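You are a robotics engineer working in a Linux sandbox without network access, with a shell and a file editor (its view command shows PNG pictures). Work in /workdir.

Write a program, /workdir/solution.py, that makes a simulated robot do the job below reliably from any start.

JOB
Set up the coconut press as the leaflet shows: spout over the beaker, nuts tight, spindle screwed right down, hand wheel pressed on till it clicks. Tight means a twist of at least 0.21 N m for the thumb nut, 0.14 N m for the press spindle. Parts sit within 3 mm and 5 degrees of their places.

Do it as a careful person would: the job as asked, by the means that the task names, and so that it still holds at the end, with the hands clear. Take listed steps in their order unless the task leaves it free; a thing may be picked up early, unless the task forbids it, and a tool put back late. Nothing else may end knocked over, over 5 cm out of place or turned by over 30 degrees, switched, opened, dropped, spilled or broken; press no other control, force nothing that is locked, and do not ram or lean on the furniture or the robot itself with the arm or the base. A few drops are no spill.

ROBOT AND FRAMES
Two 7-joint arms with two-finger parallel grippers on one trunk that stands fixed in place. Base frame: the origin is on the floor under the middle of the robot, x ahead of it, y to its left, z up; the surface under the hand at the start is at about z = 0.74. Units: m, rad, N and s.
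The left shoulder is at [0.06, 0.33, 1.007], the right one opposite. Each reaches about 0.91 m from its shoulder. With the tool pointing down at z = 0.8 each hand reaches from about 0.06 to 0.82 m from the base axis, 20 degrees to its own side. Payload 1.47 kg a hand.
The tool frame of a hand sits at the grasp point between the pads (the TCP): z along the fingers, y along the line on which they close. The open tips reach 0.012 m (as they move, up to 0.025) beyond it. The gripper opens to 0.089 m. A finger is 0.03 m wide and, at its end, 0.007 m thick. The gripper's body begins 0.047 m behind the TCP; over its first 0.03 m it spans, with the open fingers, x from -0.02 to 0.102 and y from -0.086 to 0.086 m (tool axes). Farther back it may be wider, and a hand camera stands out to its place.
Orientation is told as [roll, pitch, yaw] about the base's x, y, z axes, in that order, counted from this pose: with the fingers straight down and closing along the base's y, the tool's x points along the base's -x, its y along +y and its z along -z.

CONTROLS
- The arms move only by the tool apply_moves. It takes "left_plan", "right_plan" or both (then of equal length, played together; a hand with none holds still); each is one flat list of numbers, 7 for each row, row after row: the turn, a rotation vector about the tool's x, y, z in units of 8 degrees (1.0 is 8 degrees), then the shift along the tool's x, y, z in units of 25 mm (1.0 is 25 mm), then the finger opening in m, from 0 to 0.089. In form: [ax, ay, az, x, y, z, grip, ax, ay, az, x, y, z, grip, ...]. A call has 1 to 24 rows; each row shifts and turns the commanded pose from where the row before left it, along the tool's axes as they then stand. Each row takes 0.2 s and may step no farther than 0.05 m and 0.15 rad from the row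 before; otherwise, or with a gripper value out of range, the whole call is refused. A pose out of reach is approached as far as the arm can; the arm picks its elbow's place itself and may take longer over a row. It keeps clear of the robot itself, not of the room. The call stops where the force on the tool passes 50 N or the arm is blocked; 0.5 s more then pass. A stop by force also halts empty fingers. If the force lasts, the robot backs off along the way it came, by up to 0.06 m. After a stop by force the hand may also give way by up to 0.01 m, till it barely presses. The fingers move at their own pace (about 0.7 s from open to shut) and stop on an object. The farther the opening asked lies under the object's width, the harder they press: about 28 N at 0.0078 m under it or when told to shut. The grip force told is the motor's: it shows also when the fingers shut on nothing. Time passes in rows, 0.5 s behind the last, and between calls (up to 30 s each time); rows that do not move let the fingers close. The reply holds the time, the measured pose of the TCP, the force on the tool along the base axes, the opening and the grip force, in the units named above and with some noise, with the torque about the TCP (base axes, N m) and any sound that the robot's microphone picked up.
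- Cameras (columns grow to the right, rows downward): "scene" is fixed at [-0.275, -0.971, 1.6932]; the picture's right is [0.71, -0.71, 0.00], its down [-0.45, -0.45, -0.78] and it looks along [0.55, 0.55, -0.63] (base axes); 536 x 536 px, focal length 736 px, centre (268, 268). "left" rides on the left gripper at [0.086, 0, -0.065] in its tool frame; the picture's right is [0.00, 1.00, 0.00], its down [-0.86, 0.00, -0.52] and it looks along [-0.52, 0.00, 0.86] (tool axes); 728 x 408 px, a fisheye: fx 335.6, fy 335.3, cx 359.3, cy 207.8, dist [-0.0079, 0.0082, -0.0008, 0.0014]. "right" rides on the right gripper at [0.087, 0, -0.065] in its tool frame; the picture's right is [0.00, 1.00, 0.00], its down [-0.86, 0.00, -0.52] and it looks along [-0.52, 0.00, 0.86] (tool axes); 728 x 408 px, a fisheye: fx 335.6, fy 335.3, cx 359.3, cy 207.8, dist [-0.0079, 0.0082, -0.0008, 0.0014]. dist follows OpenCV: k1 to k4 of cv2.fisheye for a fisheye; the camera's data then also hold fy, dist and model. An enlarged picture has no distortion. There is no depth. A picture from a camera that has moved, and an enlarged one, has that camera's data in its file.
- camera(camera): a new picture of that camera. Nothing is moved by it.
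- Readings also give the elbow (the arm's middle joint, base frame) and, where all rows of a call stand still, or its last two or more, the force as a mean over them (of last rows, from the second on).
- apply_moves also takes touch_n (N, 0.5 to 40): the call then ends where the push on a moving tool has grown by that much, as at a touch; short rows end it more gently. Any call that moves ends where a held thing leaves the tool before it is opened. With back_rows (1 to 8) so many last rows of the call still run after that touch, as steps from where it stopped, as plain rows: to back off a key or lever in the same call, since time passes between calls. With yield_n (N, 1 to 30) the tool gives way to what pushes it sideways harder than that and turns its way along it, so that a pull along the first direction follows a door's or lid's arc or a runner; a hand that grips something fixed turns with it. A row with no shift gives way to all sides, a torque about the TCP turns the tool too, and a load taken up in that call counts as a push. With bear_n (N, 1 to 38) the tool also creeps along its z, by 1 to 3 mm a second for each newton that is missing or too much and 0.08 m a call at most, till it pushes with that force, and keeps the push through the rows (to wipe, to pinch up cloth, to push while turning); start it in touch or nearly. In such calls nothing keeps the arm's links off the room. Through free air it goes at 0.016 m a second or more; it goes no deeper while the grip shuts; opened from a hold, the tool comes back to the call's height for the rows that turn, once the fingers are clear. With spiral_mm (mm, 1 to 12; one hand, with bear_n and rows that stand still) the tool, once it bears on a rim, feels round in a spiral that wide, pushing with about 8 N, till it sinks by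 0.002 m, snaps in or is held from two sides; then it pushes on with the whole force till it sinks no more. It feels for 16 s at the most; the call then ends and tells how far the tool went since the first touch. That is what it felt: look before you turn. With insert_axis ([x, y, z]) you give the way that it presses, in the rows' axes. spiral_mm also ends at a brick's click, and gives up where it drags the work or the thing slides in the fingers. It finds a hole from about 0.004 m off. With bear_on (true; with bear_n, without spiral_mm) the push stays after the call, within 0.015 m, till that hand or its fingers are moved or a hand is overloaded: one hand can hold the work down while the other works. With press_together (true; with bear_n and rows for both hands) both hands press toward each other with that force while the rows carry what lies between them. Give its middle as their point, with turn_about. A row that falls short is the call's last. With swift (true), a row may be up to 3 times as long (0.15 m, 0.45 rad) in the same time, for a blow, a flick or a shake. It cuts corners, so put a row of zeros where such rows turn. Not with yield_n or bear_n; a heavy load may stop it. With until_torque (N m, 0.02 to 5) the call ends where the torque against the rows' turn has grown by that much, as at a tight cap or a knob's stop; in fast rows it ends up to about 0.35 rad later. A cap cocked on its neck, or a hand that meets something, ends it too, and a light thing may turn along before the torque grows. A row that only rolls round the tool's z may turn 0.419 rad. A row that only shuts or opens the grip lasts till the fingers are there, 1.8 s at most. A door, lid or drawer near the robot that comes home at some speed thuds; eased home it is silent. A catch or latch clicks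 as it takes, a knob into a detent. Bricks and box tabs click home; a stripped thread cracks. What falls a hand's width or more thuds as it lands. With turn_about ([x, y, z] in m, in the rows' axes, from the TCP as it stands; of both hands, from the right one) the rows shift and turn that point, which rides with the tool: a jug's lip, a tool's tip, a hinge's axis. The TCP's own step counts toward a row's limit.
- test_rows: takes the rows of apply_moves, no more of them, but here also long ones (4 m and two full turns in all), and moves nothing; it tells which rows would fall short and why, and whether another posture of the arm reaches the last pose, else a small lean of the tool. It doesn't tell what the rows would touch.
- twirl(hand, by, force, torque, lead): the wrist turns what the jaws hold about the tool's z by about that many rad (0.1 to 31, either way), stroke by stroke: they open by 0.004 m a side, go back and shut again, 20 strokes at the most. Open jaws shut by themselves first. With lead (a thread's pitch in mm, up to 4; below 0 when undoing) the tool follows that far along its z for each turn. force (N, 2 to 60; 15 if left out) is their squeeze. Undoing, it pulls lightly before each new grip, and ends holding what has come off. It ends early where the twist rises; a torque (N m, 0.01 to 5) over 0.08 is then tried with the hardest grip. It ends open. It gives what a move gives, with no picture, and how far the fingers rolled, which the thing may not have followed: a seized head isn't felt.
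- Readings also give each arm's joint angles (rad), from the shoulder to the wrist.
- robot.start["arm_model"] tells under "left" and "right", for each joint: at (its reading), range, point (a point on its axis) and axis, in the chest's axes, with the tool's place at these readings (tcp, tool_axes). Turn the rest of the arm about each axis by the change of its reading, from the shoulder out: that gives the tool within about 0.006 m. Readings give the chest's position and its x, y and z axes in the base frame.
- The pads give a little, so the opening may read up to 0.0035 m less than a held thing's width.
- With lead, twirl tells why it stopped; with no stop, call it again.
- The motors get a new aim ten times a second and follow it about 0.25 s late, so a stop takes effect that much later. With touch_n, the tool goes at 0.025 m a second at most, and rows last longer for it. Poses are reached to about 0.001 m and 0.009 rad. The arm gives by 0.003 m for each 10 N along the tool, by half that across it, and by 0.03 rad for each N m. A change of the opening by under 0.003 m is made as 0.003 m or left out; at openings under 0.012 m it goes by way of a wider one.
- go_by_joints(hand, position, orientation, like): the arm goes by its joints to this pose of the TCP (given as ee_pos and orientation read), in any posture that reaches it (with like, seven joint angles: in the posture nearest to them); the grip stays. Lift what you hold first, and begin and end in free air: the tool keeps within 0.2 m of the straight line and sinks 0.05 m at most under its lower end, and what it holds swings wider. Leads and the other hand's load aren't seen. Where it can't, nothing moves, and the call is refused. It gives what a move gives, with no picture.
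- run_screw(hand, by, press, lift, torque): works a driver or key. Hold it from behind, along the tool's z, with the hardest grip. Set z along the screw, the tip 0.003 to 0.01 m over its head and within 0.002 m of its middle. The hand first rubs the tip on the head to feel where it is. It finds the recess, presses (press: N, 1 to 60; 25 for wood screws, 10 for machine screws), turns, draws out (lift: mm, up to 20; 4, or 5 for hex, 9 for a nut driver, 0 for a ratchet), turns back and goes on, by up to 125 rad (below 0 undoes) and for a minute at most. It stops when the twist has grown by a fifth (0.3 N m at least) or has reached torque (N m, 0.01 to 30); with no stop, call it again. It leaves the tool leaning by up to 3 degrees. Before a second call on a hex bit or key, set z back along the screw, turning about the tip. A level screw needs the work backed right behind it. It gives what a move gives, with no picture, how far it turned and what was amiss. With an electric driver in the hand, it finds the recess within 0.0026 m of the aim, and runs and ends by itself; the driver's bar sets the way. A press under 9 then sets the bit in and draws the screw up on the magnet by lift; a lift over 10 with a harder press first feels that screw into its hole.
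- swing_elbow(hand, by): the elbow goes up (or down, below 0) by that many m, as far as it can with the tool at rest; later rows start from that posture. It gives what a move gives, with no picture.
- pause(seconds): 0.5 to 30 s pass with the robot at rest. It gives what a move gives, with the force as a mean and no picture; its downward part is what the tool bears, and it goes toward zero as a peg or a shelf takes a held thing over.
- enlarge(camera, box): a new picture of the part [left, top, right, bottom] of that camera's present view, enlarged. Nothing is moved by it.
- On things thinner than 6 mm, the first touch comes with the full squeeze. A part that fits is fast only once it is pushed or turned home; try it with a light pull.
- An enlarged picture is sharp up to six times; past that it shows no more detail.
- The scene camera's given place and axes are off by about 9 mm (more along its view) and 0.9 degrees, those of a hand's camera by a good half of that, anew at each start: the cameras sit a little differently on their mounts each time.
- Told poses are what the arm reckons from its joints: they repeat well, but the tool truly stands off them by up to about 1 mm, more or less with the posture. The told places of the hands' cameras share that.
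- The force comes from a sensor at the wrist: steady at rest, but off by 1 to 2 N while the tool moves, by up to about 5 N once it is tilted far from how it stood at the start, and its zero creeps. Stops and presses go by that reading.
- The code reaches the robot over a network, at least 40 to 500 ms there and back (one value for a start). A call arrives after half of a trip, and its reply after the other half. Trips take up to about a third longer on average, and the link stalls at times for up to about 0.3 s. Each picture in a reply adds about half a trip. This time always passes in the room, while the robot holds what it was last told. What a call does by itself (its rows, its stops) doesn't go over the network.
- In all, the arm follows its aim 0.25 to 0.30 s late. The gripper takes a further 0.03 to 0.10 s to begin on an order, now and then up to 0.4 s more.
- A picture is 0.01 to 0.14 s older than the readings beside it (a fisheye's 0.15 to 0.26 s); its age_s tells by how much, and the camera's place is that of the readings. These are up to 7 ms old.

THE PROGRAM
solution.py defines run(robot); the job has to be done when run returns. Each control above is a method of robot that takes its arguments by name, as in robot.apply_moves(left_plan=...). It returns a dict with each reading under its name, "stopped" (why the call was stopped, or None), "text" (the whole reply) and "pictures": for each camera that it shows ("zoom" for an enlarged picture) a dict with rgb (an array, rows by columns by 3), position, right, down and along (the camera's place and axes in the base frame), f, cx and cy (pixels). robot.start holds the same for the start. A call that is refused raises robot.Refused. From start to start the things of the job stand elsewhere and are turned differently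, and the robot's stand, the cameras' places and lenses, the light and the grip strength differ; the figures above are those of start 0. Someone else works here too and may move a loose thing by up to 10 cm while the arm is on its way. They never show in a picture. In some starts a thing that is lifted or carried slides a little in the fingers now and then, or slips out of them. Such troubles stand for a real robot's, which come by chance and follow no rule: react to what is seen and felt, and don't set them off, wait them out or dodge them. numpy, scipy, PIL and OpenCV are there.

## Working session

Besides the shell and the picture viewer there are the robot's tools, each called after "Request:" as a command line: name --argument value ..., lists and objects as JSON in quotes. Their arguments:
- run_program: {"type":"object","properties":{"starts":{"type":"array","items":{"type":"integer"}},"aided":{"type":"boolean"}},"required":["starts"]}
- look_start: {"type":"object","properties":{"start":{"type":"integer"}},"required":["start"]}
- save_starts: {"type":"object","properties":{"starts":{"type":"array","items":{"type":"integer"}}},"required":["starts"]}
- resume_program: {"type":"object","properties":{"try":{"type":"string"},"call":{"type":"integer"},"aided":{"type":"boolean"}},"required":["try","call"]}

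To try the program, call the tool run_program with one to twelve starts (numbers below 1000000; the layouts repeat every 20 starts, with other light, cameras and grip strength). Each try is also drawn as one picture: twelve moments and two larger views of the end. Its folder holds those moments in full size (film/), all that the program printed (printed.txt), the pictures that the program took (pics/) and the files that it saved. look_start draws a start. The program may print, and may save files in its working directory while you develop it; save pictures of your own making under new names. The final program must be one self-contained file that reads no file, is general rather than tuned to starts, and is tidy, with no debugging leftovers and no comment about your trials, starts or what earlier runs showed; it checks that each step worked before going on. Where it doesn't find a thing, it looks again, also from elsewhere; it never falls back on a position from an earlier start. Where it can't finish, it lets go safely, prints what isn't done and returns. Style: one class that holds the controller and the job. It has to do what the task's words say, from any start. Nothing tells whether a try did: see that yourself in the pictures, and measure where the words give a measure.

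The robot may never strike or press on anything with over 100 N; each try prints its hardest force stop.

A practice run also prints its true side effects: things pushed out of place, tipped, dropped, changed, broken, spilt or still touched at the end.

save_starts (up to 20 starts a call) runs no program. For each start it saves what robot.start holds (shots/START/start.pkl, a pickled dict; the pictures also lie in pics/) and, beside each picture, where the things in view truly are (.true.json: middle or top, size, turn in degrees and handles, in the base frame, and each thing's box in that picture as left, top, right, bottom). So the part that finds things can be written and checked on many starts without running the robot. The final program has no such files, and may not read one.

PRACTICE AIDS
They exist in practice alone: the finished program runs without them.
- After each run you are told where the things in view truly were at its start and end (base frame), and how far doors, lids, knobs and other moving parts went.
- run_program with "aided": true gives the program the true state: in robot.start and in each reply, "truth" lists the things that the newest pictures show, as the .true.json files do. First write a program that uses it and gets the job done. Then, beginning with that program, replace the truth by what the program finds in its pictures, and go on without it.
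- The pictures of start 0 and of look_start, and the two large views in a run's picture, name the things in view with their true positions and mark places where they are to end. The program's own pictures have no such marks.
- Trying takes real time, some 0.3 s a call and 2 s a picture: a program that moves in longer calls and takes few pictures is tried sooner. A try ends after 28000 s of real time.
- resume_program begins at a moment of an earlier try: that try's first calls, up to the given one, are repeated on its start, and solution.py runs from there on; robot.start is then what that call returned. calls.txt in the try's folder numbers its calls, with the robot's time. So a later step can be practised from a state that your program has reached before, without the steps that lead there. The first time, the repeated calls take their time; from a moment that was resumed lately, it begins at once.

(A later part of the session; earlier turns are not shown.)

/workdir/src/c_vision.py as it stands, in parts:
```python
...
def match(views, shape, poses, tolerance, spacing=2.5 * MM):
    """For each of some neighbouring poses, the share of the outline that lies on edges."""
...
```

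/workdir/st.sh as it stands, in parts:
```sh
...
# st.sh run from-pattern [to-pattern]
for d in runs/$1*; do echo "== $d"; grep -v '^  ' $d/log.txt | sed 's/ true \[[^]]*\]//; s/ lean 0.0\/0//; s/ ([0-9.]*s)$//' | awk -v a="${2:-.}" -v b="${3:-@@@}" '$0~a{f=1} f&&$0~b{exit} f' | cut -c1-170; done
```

View /workdir/runs/032_start50/film.png

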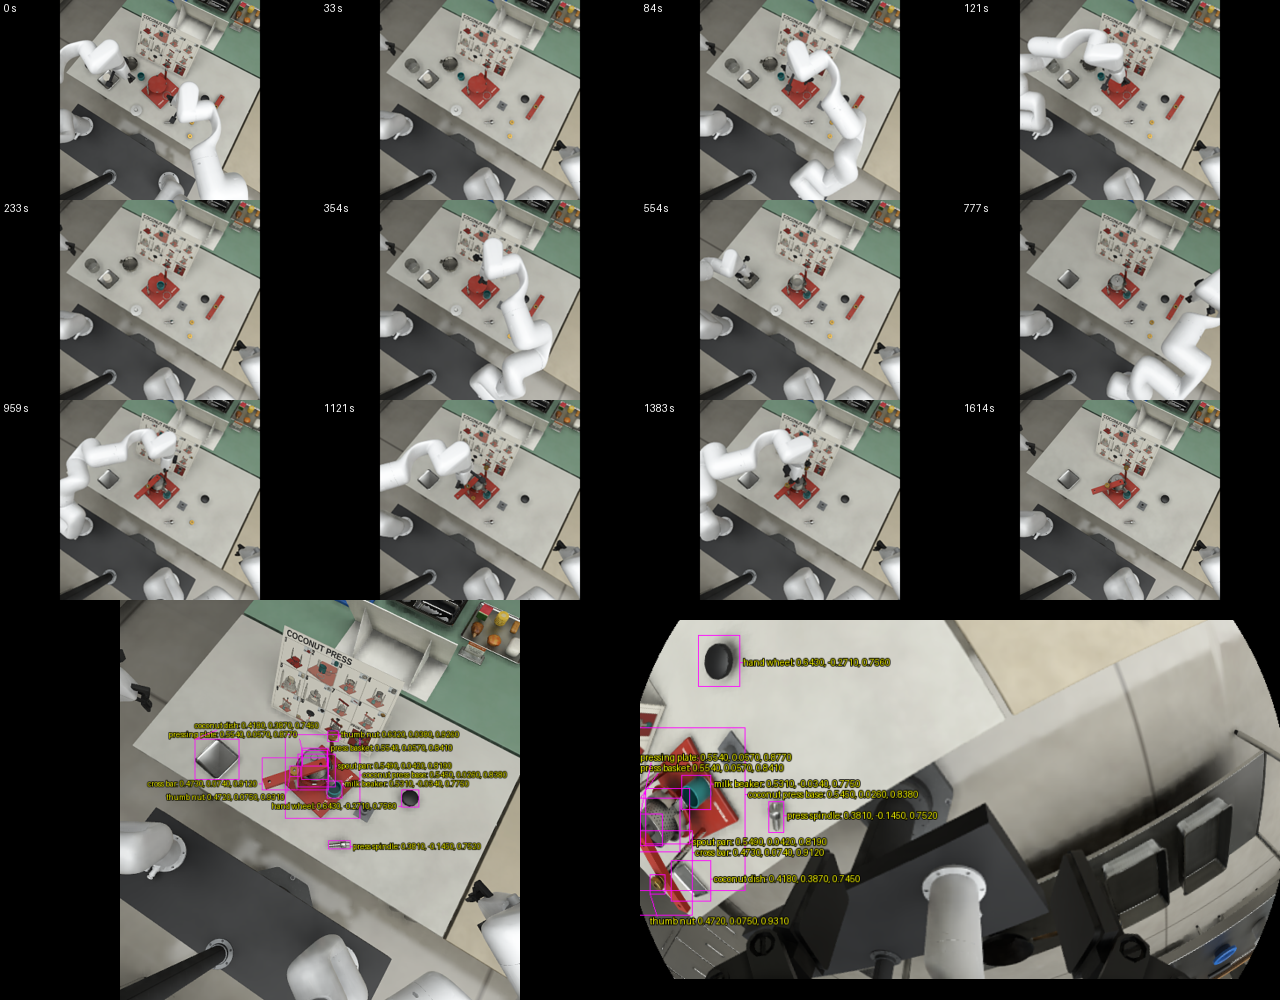

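```bash
cd /workdir && cat > sc.py <<'E'
import glob,re,numpy as np,collections,sys
S=collections.defaultdict(list)
for f in sorted(glob.glob('runs/02[5-9]*/log.txt')+glob.glob('runs/0[3-9]*/log.txt')):
    last=None; held=None
    for l in open(f):
        m=re.match(r'#(\d+) < (measure|measure_hold) (?:first |second )?(\w+) ([\d.]+) .*err \[([^]]*)\]',l)
        if m:
            e=np.linalg.norm(list(map(float,m[5].split())))
            s=float(m[4]); key=m[2]
            if key=='measure_hold': held=(int(m[1]),m[3])
            elif held and held[0]==int(m[1]): key='parent of '+held[1]
            elif last and last[1]==m[3] and int(m[1])-last[0]<=4:
                key='second'
                if e<6: S[m[3],'ratio'].append((s/last[2],f))
            last=(int(m[1]),m[3],s)
            if e<6: S[m[3],key].append((s,f))
            else: print('BAD',f,l[:90].strip())
        m=re.match(r"#(\d+) < is_seated (?:first |second )?(\w+) True off \[[^]]*\] \['([\d.]+).*err \[([^]]*)\]",l)
        if m and np.linalg.norm(list(map(float,m[4].split())))<6: S[m[2],'seated'].append((float(m[3]),f))
for k in sorted(S):
    v=np.array([a for a,_ in S[k]]); print(f'{k[0]:8}{k[1]:20} n{len(v):4} low',np.round(np.sort(v)[:3],2),f'med {np.median(v):.2f} max {v.max():.2f}')
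E
python3 sc.py; grep -h "^weak" runs/0*/log.txt | sort | awk '{if(!($2 in m)||$3<m[$2])m[$2]=$3; n[$2]++} END{for(k in m)print k,m[k],n[k]}'; grep -h "calib score" runs/0*/log.txt | sort | head -5
```

```text
BAD runs/025_start28/log.txt #166 < measure_hold cake 0.46 slid [-11.3   0.1   7.9] [-0.3 -5.2 -0. ] err [-4.5  7.1 -6.
BAD runs/025_start28/log.txt #169 < measure_hold cake 0.46 slid [-11.7   0.5   8.3] [-0.6 -5.4 -0. ] err [-5.   6.2 -7.
BAD runs/025_start3/log.txt #194 < measure_hold cake 0.47 slid [-12.3  -0.8  12. ] [ 0.8 -4.5  0. ] err [-6.5 -5.3 -6.
BAD runs/025_start3/log.txt #197 < measure_hold cake 0.42 slid [-11.9  -1.1  11.7] [ 1.1 -4.4  0. ] err [-5.9 -4.7 -7.
BAD runs/025_start9/log.txt #191 < measure_hold cake 0.45 slid [-11.8   0.1   7.7] [ 0.2 -4.5  0. ] err [-5.8  6.8 -7.
BAD runs/025_start9/log.txt #194 < measure_hold cake 0.47 slid [-12.3  -0.2   7.7] [ 0.3 -4.6  0. ] err [-5.7  6.5 -7.
BAD runs/026_start28/log.txt #184 < measure cake 0.17 err [ 144.  -570.2 -195. ] lean 0.0/1 true [0.36, 0.52, 1.029] (0
BAD runs/029_start12/log.txt #337 < measure bar 0.33 err [-36.9  70.2   0.5] lean 0.0/0 true [0.647, -0.364, 0.75] (0.2
BAD runs/029_start12/log.txt #388 < measure bar 0.38 err [-26.3  51.8   0.5] lean 0.0/0 true [0.646, -0.364, 0.75] (0.2
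BAD runs/029_start12/log.txt #391 < measure bar 0.40 err [-24.1  47.    0.5] lean 0.0/0 true [0.646, -0.364, 0.75] (0.2
BAD runs/029_start12/log.txt #398 < measure_hold bar 0.37 slid [ 4.5 -0.1  1.3] [-0.   0.  -0.1] err [-51.8   9.6  -0.3
BAD runs/029_start12/log.txt #401 < measure_hold bar 0.36 slid [4.5 0.2 1.7] [-0.   0.  -0.2] err [-51.3   9.9  -0.6] l
BAD runs/029_start12/log.txt #407 < measure_hold bar 0.37 slid [4.5 0.3 1.3] [-0.   0.  -0.3] err [-51.8   9.8   0.4] l
BAD runs/029_start12/log.txt #413 < measure_hold bar 0.36 slid [ 4.5 -0.4  1.3] [-0.   0.   0.1] err [-51.7  10.7   0.2
BAD runs/029_start12/log.txt #419 < measure_hold bar 0.38 slid [4.5 0.1 1.2] [-0.   0.  -0.3] err [-51.6   9.    0.3] l
BAD runs/029_start12/log.txt #425 < measure_hold bar 0.35 slid [ 4.5 -0.   0.8] [-0.   0.  -0.1] err [-51.4  10.2   0.2
BAD runs/029_start12/log.txt #431 < measure_hold bar 0.37 slid [4.5 0.  1. ] [-0.   0.  -0.2] err [-51.2  10.3   0.1] l
BAD runs/029_start12/log.txt #437 < measure_hold bar 0.38 slid [ 4.5 -0.   0.9] [-0.   0.  -0.1] err [-51.3  10.    0.1
BAD runs/029_start12/log.txt #443 < measure_hold bar 0.37 slid [4.4 0.  0.7] [-0.  0. -0.] err [-52.1   9.7   0. ] lean
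BAD runs/029_start12/log.txt #449 < measure_hold bar 0.39 slid [4.5 0.1 0.6] [-0.   0.  -0.1] err [-52.    9.9  -0.6] l
BAD runs/029_start12/log.txt #455 < measure_hold bar 0.37 slid [ 4.4 -0.   0. ] [ 0.   0.  -0.2] err [-51.5   9.2   0.3
BAD runs/029_start12/log.txt #461 < measure_hold bar 0.37 slid [ 4.5 -0.1  0.5] [ 0.   0.  -0.1] err [-51.    9.6  -0.4
BAD runs/029_start12/log.txt #467 < measure_hold bar 0.35 slid [ 4.5 -0.1  0.8] [ 0.   0.1 -0.1] err [-51.6   9.8  -0.1
BAD runs/029_start12/log.txt #473 < measure_hold bar 0.34 slid [ 4.5 -0.1  0.5] [ 0.   0.1 -0.1] err [-51.6   9.6  -0.9
BAD runs/029_start12/log.txt #479 < measure_hold bar 0.38 slid [ 4.5 -0.2  0.5] [ 0.   0.1 -0.1] err [-51.6  10.    0.1
BAD runs/029_start12/log.txt #485 < measure_hold bar 0.33 slid [ 4.5 -0.  -0.2] [-0.   0.1 -0. ] err [-51.3   9.5  -0.3
BAD runs/029_start12/log.txt #491 < measure_hold bar 0.37 slid [ 4.5 -0.  -0.5] [-0.   0.2 -0.1] err [-51.    9.4   0.4
BAD runs/029_start12/log.txt #497 < measure_hold bar 0.34 slid [ 4.5  0.5 -2.3] [-0.   0.2 -0.5] err [-51.2   8.9   2.1
BAD runs/029_start12/log.txt #503 < measure_hold bar 0.33 slid [ 4.5  0.9 -3.3] [-0.   0.2 -0.7] err [-51.9   8.9   2.7
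BAD runs/029_start12/log.txt #558 < measure bar 0.45 err [-11.9  24.2   0.5] lean 0.0/0 true [0.647, -0.363, 0.75] (0.2
BAD runs/029_start12/log.txt #561 < measure bar 0.47 err [-9.5 19.   0.5] lean 0.0/0 true [0.647, -0.363, 0.75] (0.2s)
BAD runs/029_start12/log.txt #568 < measure_hold bar 0.47 slid [ 5.6 -0.   0.5] [ 0. -0.  0.] err [-21.2   3.9   1.1] l
BAD runs/029_start12/log.txt #571 < measure_hold bar 0.47 slid [ 5.6 -0.4  0.7] [ 0. -0.  0.] err [-21.2   4.5   0.4] l
BAD runs/029_start12/log.txt #577 < measure_hold bar 0.45 slid [ 5.6 -0.   0.8] [ 0.  -0.  -0.2] err [-21.2   4.1  -0.2
BAD runs/029_start12/log.txt #583 < measure_hold bar 0.48 slid [ 5.6 -0.   0.4] [ 0.  -0.  -0.1] err [-21.1   4.    0.7
BAD runs/029_start12/log.txt #589 < measure_hold bar 0.48 slid [ 5.6 -0.1  0.5] [ 0.  -0.1 -0.1] err [-21.1   4.3   0.1
BAD runs/029_start12/log.txt #595 < measure_hold bar 0.49 slid [5.6 0.1 0.1] [ 0.  -0.  -0.1] err [-20.7   3.6   0.4] l
BAD runs/029_start12/log.txt #601 < measure_hold bar 0.46 slid [ 5.6 -0.   0.3] [ 0.   0.  -0.1] err [-20.7   4.3  -0.2
BAD runs/029_start12/log.txt #607 < measure_hold bar 0.42 slid [ 5.7 -0.4 -0.2] [ 0.   0.1 -0. ] err [-20.6   4.6   0.6
BAD runs/029_start12/log.txt #613 < measure_hold bar 0.42 slid [ 5.7 -0.2  0.3] [ 0.   0.1 -0.1] err [-20.7   4.    0.1
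BAD runs/029_start12/log.txt #619 < measure_hold bar 0.37 slid [ 5.7 -0.5 -1.2] [0.  0.1 0.2] err [-20.9   3.9   1. ] l
BAD runs/029_start12/log.txt #625 < measure_hold bar 0.45 slid [1.9 0.2 0.1] [ 0.   2.3 -0.1] err [-25.3   4.9  -0.5] l
BAD runs/029_start12/log.txt #630 < measure_hold bar 0.41 slid [1.9 0.2 0.4] [ 0.   2.3 -0.1] err [-25.2   4.9  -0.2] l
BAD runs/029_start12/log.txt #636 < measure_hold bar 0.44 slid [1.9 0.1 0.2] [ 0.   2.2 -0.1] err [-25.5   5.    0.4] l
BAD runs/029_start12/log.txt #642 < measure_hold bar 0.44 slid [1.9 0.1 0.2] [ 0.   2.2 -0.1] err [-25.4   4.6   0.2] l
BAD runs/029_start12/log.txt #648 < measure_hold bar 0.44 slid [1.9 0.  0.2] [ 0.   2.2 -0. ] err [-24.9   5.1  -0.1] l
BAD runs/029_start12/log.txt #654 < measure_hold bar 0.45 slid [ 1.9  0.  -0.1] [ 0.   2.3 -0.1] err [-25.3   5.1   0.4
BAD runs/029_start12/log.txt #660 < measure_hold bar 0.41 slid [ 1.9 -0.1 -0.1] [ 0.   2.3 -0.1] err [-25.2   4.8   0.8
BAD runs/029_start12/log.txt #666 < measure_hold bar 0.43 slid [ 1.9 -0.1 -0.1] [ 0.   2.4 -0.1] err [-24.5   5.5  -0.1
BAD runs/029_start12/log.txt #672 < measure_hold bar 0.41 slid [ 1.9  0.  -0.3] [ 0.1  2.4 -0.3] err [-25.4   4.7   0.3
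BAD runs/029_start8/log.txt #743 < measure second nut 0.34 err [-12.5  15.6  16. ] lean 0.0/0 true [0.511, -0.13, 0.92
BAD runs/029_start8/log.txt #921 < measure second nut 0.44 err [-9.6 15.7 18.3] lean 7.8/0 true [0.511, -0.13, 0.926]
BAD runs/029_start8/log.txt #1087 < measure second nut 0.43 err [-14.3  14.   16. ] lean 0.0/0 true [0.511, -0.13, 0.9
BAD runs/029_start8/log.txt #1270 < measure second nut 0.48 err [-13.8  13.9  16. ] lean 0.0/0 true [0.511, -0.13, 0.9
BAD runs/032_start50/log.txt #355 < measure bar 0.36 err [82.2 -7.9  0.5] lean 0.0/0 true [0.554, -0.353, 0.75] (0.2s)
BAD runs/032_start50/log.txt #363 < measure_hold bar 0.37 slid [ 1.6  0.6 -0.8] [ 0.  -0.   0.1] err [ 79.8 -19.5   2.
BAD runs/032_start50/log.txt #366 < measure_hold bar 0.37 slid [ 1.6  1.  -1.4] [ 0.  -0.   0.5] err [ 80.1 -19.6   2.4
bar     measure              n  42 low [0.8  0.83 0.83] med 0.86 max 0.90
bar     measure_hold         n  69 low [0.73 0.73 0.75] med 0.83 max 0.90
bar     parent of spindle    n  50 low [0.62 0.7  0.74] med 0.80 max 0.87
bar     parent of wheel      n  48 low [0.67 0.68 0.7 ] med 0.77 max 0.82
bar     ratio                n  40 low [0.97 0.98 0.98] med 1.01 max 1.07
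bar     seated               n  32 low [0.78 0.78 0.78] med 0.82 max 0.85
bar     second               n  40 low [0.81 0.83 0.84] med 0.88 max 0.92
base    parent of bar        n  70 low [0.59 0.6  0.62] med 0.70 max 0.77
base    parent of beaker     n  99 low [0.48 0.49 0.49] med 0.67 max 0.78
base    parent of nut        n 114 low [0.48 0.48 0.48] med 0.58 max 0.72
base    parent of pan        n  98 low [0.48 0.54 0.54] med 0.62 max 0.70
basket  measure              n  55 low [0.71 0.71 0.72] med 0.78 max 0.83
basket  measure_hold         n  96 low [0.67 0.68 0.68] med 0.75 max 0.81
basket  parent of cake       n  94 low [0.66 0.66 0.68] med 0.74 max 0.80
basket  parent of plate      n  68 low [0.64 0.65 0.66] med 0.71 max 0.78
basket  ratio                n  55 low [0.76 0.77 0.83] med 0.91 max 1.00
basket  seated               n  48 low [0.62 0.67 0.68] med 0.75 max 0.86
basket  second               n  55 low [0.54 0.57 0.59] med 0.71 max 0.81
beaker  measure              n  59 low [0.82 0.82 0.83] med 0.88 max 0.90
beaker  measure_hold         n 161 low [0.61 0.62 0.68] med 0.78 max 0.88
beaker  ratio                n  58 low [0.86 0.88 0.89] med 0.97 max 1.04
beaker  seated               n  50 low [0.81 0.84 0.85] med 0.88 max 0.90
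beaker  second               n  58 low [0.76 0.78 0.78] med 0.84 max 0.90
cake    measure              n  65 low [0.16 0.45 0.48] med 0.69 max 0.78
cake    measure_hold         n  88 low [0.37 0.48 0.5 ] med 0.62 max 0.70
cake    ratio                n  55 low [0.61 0.65 0.68] med 0.79 max 0.94
cake    seated               n  36 low [0.16 0.17 0.53] med 0.77 max 0.80
cake    second               n  55 low [0.35 0.4  0.41] med 0.53 max 0.67
nut     measure              n 131 low [0.5  0.56 0.56] med 0.70 max 0.81
nut     measure_hold         n 160 low [0.5  0.51 0.51] med 0.64 max 0.76
nut     ratio                n 130 low [0.8  0.82 0.82] med 1.00 max 1.36
nut     seated               n 116 low [0.56 0.61 0.62] med 0.71 max 0.80
nut     second               n 130 low [0.59 0.6  0.61] med 0.69 max 0.78
pan     measure              n  59 low [0.56 0.57 0.58] med 0.63 max 0.73
pan     measure_hold         n  99 low [0.51 0.51 0.52] med 0.57 max 0.62
pan     parent of basket     n  96 low [0.38 0.39 0.4 ] med 0.53 max 0.66
pan     ratio                n  56 low [0.76 0.77 0.8 ] med 0.92 max 1.11
pan     seated               n  49 low [0.55 0.56 0.57] med 0.62 max 0.69
pan     second               n  56 low [0.48 0.48 0.51] med 0.57 max 0.71
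plate   measure              n  48 low [0.77 0.78 0.79] med 0.86 max 0.90
plate   measure_hold         n  75 low [0.59 0.63 0.65] med 0.74 max 0.81
plate   ratio                n  48 low [0.63 0.68 0.81] med 0.91 max 0.99
plate   seated               n  34 low [0.85 0.85 0.86] med 0.89 max 0.91
plate   second               n  48 low [0.52 0.53 0.69] med 0.79 max 0.85
spindle measure              n  73 low [0.28 0.31 0.32] med 0.43 max 0.69
spindle measure_hold         n  50 low [0.26 0.27 0.27] med 0.33 max 0.40
spindle ratio                n  73 low [0.72 0.75 0.78] med 0.94 max 1.25
spindle seated               n  50 low [0.38 0.38 0.39] med 0.49 max 0.65
spindle second               n  73 low [0.21 0.23 0.28] med 0.42 max 0.62
wheel   measure              n  35 low [0.51 0.52 0.54] med 0.65 max 0.73
wheel   measure_hold         n  50 low [0.35 0.36 0.38] med 0.46 max 0.57
wheel   ratio                n  35 low [0.71 0.73 0.74] med 0.88 max 1.06
wheel   seated               n  23 low [0.45 0.51 0.55] med 0.61 max 0.69
wheel   second               n  35 low [0.39 0.4  0.44] med 0.57 max 0.71
pan 0.35 39
cake 0.04 12
beaker 0.44 4
calib score 0.55
calib score 0.574
calib score 0.598
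calib score 0.598
calib score 0.601
```

```bash
cd /workdir && for k in 40 42 43 45 46 47 49 51 53; do echo "== $k"; grep -v '^  ' runs/032_start$k/log.txt | awk '/^DROP /{f=1;n=0} f&&(/DROP |inspect|< plan |!! place|is_seated|centre_cake/){print; n++} /is_seated.*True/{f=0} n>7{f=0}' | sed 's/ true \[[^]]*\]//; s/ ([0-9.]*s)$//; s/ off \[.*\] err/ err/' | cut -c1-120; done
```

```text
== 40
DROP beaker [ 22.8  40.  140.3]
#90 !! place test drop
#136 < inspect 0.90 at [ 358.8 -117.1] tilt 0 err [-0.   0.7  0.9] lean 0.0/0
#136 < plan beaker left grasp 0 cost 1.12 take -105 give -90 
#186 < is_seated beaker True err [-0.3  0.4  0.5] lean 0.0/0
DROP bar [  0.1 -44.2  62.5]
#305 !! place test drop
#350 < inspect 0.16 at [ 399.5 -131.3] tilt 110 err [-102.3  124.4  126.3] lean 69.6/90
#372 < inspect 0.76 at [ 508.  -270.5] tilt 90 err [-4.5  2.  -0.2] lean 90.0/90
#372 < plan bar right grasp 21 cost 0.75 take 180 give 180 RELAY [ 531.  -444.2  752.9]55
#398 < inspect 0.77 at [ 532.2 -435.8] tilt 118 err [ 0.8  1.  -0.6] lean 62.2/118
#398 < plan bar right grasp 22 cost 0.50 take 0 give 0 RELAY [ 531.  -413.8  752.9]55
#424 < inspect 0.90 at [ 530.9 -421.7] tilt 0 err [-0.3  0.6  0.5] lean 0.0/0
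== 42
DROP beaker [-16.4  63.9  79.1]
#160 !! place test drop
#203 < inspect 0.82 at [445.4  83.8] tilt 0 err [-0.3  0.7 -0.1] lean 0.0/0
#203 < plan beaker right grasp 0 cost 0.89 take 30 give -90 
#309 < is_seated beaker True err [-0.4 -0.8  0.5] lean 0.0/0
DROP cake [22.3 37.7 89.7]
#459 !! place test drop
#501 < inspect 0.17 at [392.8  35.7] tilt 29 err [-44.1 -58.9 123.8] lean 29.0/180
#527 < inspect 0.71 at [426.4 105.1] tilt 0 err [ 0.2 -0.8 -1. ] lean 0.0/180
#527 < plan cake left grasp 0 cost 1.05 take 45 give -135 
#556 < is_seated cake True err [-0.1 -0.4  0. ] lean 0.0/180
DROP first nut [-33.1 -57.2  18.7]
#621 !! place test drop
#665 < inspect 0.13 at [319.   21.3] tilt 90 err [ 29.4 459.1  20.4] lean 90.0/0
#688 < inspect 0.28 at [369.   -4.2] tilt 74 err [ 69.9 438.8 189.8] lean 73.5/0
#725 < inspect 0.08 at [287.6  30.4] tilt 105 err [-11.2 481.1  11.5] lean 75.4/0
#736 < inspect 0.09 at [ 234.3 -623.6] tilt 76 err [ -73.3 -173.5    6.5] lean 76.2/0
#746 < inspect 0.07 at [ 765.  -627.5] tilt 111 err [ 468.1 -187.3    6.8] lean 69.0/0
#790 < inspect 0.07 at [320.  722.7] tilt 105 err [   6.2 1167.4    9. ] lean 74.9/0
== 43
DROP pan [-0.8 65.4 68.4]
#189 !! place test drop
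#230 < inspect 0.21 at [597.4  14.4] tilt 0 err [ 10.1 -37.3 -43. ] lean 0.0/11 yaw -138.6
#315 < inspect 0.00 at [899.5 118.8] 
#325 < inspect 0.15 at [666.  449.5] tilt 0 err [ 94.3 387.4 -57. ] lean 0.0/11 yaw -106.7
#373 < inspect 0.24 at [882.9 133.8] tilt 0 err [276.3  90.6 -57. ] lean 0.0/11 yaw 13.7
#373 !! place the pan is nowhere to be seen
== 45
DROP beaker [-32.7 -56.5  77.1]
#84 !! place test drop
#126 < inspect 0.86 at [569.4  36.5] tilt 0 err [ 0.4  0.4 -0.1] lean 0.0/0
#126 < plan beaker left grasp 0 cost 0.79 take -15 give -90 
#165 < is_seated beaker True err [-0.3  0.2  0.5] lean 0.0/0
DROP basket [-44.2  76.2  44.8]
#203 !! place test drop
#251 < inspect 0.00 at [676.7 534.7] 
#273 < inspect 0.01 at [818.8 461. ] tilt 90 at [824.3 476.1  42.6] lean 90.0
#283 < inspect 0.15 at [787.9 460.8] tilt 75 at [789.9 490.9  43.3] lean 75.2
#323 < inspect 0.79 at [423.8 324.1] tilt 0 at [424.1 323.1   0. ] lean 0.0
#323 < plan basket left grasp 1 cost 0.80 take -120 give 150 
#348 < is_seated basket True err [0.9 0.5 0. ] lean 0.0/180
DROP spindle [ 47.5 -63.4 -33.1]
#783 !! place test drop
#825 < inspect 0.00 at [553.6  72.7] 
#851 < inspect 0.12 at [ 564. -273.] tilt 74 err [ 118.7 -468.9    4. ] lean 74.0/81
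#863 < inspect 0.00 at [450. 378.] 
#903 < inspect 0.26 at [438. 180.] tilt 81 err [ 0.5  0.  -0.5] lean 81.0/81
#914 < inspect 0.07 at [ 279. -276.] tilt 81 err [-183.6 -338.1   -0.5] lean 81.0/81
#914 < plan spindle left grasp 5 cost 4.07 take -45 give 30 RELAY [379.5   1.5 745.8]81
== 46
DROP pan [ -7.    4.9 110.2]
#110 !! place test drop
#153 < is_seated pan False err [  9.6  -0.2 100.2] lean 0.2/9 yaw 15.2
#161 < inspect 0.54 at [553.1 -53.5] tilt 8 err [ 0.4 -0.5  0.4] lean 8.5/9 yaw 0.0
#161 < plan pan right grasp 1 cost 1.02 take 0 give 0 
#185 < is_seated pan True err [-0.  -0.4  0. ] lean 0.0/0 yaw -0.0
DROP plate [-92.6 -32.3  37. ]
#258 !! place test drop
#301 < inspect 0.11 at [481.8 -93.7] tilt 159 err [130.2 132.5  22.8] lean 21.1/0
#324 < inspect 0.28 at [571.8 -63.7] tilt 32 err [209.3 179.2 130. ] lean 32.2/0
#334 < inspect 0.04 at [632.  -34.1] tilt 161 err [294.5 203.5  74.6] lean 18.8/0
#372 < inspect 0.74 at [ 353.7 -232.2] tilt 0 err [-0.5 -0.5  0.7] lean 0.1/0
#372 < plan plate right grasp 0 cost 1.11 take 45 give 135 
#397 < is_seated plate True err [-0.2 -0.7  0. ] lean 0.0/0
DROP spindle [-75.7 -43.9 -30.5]
#697 !! place test drop
#742 < inspect 0.04 at [ 497.7 -105.7] tilt 74 err [  5.5 -59.  -36. ] lean 74.0/0
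#764 < inspect 0.09 at [ 561. -333.] tilt 74 err [  65.5 -242.7  -36. ] lean 74.0/0
#774 < inspect 0.04 at [ 360. -588.] tilt 81 err [-212.8 -514.1  -40.5] lean 81.0/0
#812 < inspect 0.05 at [ 267. -273.] tilt 81 err [-242.1  -56.4  -40.5] lean 81.0/0
#823 < inspect 0.09 at [564. 627.] tilt 81 err [167.1 714.4 -40.5] lean 81.0/0
#870 < inspect 0.07 at [585. 756.] tilt 81 err [208.7 803.1 -40.5] lean 81.0/0
== 47
DROP second nut [-15.1 -96.1 -40.1]
#378 !! place test drop
#421 < inspect 0.14 at [393.8  41.6] tilt 103 err [76.6 -6.8 20.2] lean 77.2/180
#444 < inspect 0.66 at [329.1  35.7] tilt 180 err [ 1.  -0.5  0. ] lean 0.0/180
#444 !! place the second nut has fallen so that no hand can right it
#485 < inspect 0.71 at [329.   36.5] tilt 180 err [ 0.2 -0.2  0. ] lean 0.0/180
#485 !! place the second nut has fallen so that no hand can right it
#525 < inspect 0.72 at [328.2  36.8] tilt 180 err [ 0.9 -0.7  0. ] lean 0.0/180
== 49
DROP bar [ 64.  -63.9  -7.1]
#246 !! place test drop
#289 < inspect 0.00 at [438.8  24.5] 
#311 < inspect 0.77 at [456.6  -5.2] tilt 0 err [ 0.8 -0.3 -0.5] lean 0.0/0
#311 !! place the bar lies where no hand can take it
#350 < inspect 0.87 at [456.8  -5.3] tilt 0 err [ 0.4  0.1 -0.5] lean 0.0/0
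#350 !! place the bar lies where no hand can take it
#389 < inspect 0.81 at [456.4  -4.9] tilt 0 err [ 0.7 -0.3 -0.5] lean 0.0/0
== 51
DROP basket [42.4 12.2 44.7]
#141 !! place test drop
#185 < inspect 0.35 at [621.    8.4] tilt 86 err [-76.5 -76.3  89.1] lean 86.0/180
#208 < inspect 0.65 at [693.7  70.9] tilt 0 err [-0.5 -0.1  0. ] lean 0.0/180
#208 < plan basket left grasp 0 cost 1.12 take 45 give -165 
#236 < is_seated basket True err [-0.5  0.2  0. ] lean 0.0/180
DROP plate [ 76.1 -44.1  37.9]
#281 !! place test drop
#324 < inspect 0.10 at [654.3 -47.3] tilt 116 err [-80.7  24.7  18. ] lean 64.2/180
#347 < inspect 0.41 at [714.3 -75.1] tilt 131 err [ 4.7 -3.   2.5] lean 49.0/180
#357 < inspect 0.29 at [580.1 -14.7] tilt 150 err [-133.5   66.2  119.3] lean 30.4/180
#397 < inspect 0.06 at [192.  280.4] tilt 162 err [-512.5  356.3    3.6] lean 17.8/180
#407 < inspect 0.10 at [192.1 371.2] tilt 131 err [-532.2  446.9    2.5] lean 49.0/180
#409 !! inspect the arm fell short of its aim
== 53
DROP second nut [-89.8  -0.8 -21.4]
#363 !! place test drop
#406 < inspect 0.66 at [377.8  41.4] tilt 0 err [-0.5  0.4 -1. ] lean 0.0/0
#406 < plan second nut right grasp 2 cost 1.87 take 135 give 90 
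#472 < is_seated second nut True err [-0.2 -0.   0.3] lean 0.0/0
DROP spindle [ 62.4  62.1 -11.1]
#646 !! place test drop
#689 < inspect 0.26 at [532.   22.6] tilt 81 err [-1.9  1.2 -0.5] lean 81.0/81
#712 < inspect 0.30 at [567.  75.] tilt 81 err [-0.7  0.1 -0.5] lean 81.0/81
#721 < inspect 0.03 at [252. 360.] tilt 81 err [-320.9  287.6   -0.5] lean 81.0/81
#721 < plan spindle left grasp 5 cost 3.68 take 15 give 15 RELAY [477.  200.9 745.8]81
#747 < inspect 0.25 at [476.9 231.7] tilt 81 err [-0.3  0.9 -0.5] lean 81.0/81
#769 < inspect 0.26 at [477. 237.] tilt 81 err [-0.2  1.  -0.5] lean 81.0/81
DROP wheel [-48.3 -47.4  18.3]
#870 !! place test drop
#913 < inspect 0.11 at [420.3 -85.7] tilt 46 err [ 37.7 833.4   6. ] lean 46.0/90
#966 < inspect 0.18 at [931.5 601.1] tilt 112 err [ 530.  1503.2    3.8] lean 67.8/90
#976 < inspect 0.14 at [481.  608.9] tilt 35 err [  95.8 1524.7   -9.1] lean 35.4/90
#988 < inspect 0.28 at [ 666.7 -674.1] tilt 73 err [286.1 252.   -0.7] lean 73.1/90
#1033 < inspect 0.03 at [324.5 705. ] tilt 31 err [ -49.8 1625.1   -7.5] lean 30.8/90
#1042 < inspect 0.04 at [333.2 731.9] tilt 18 err [ -45. 1653.  -10.] lean 17.6/90
```

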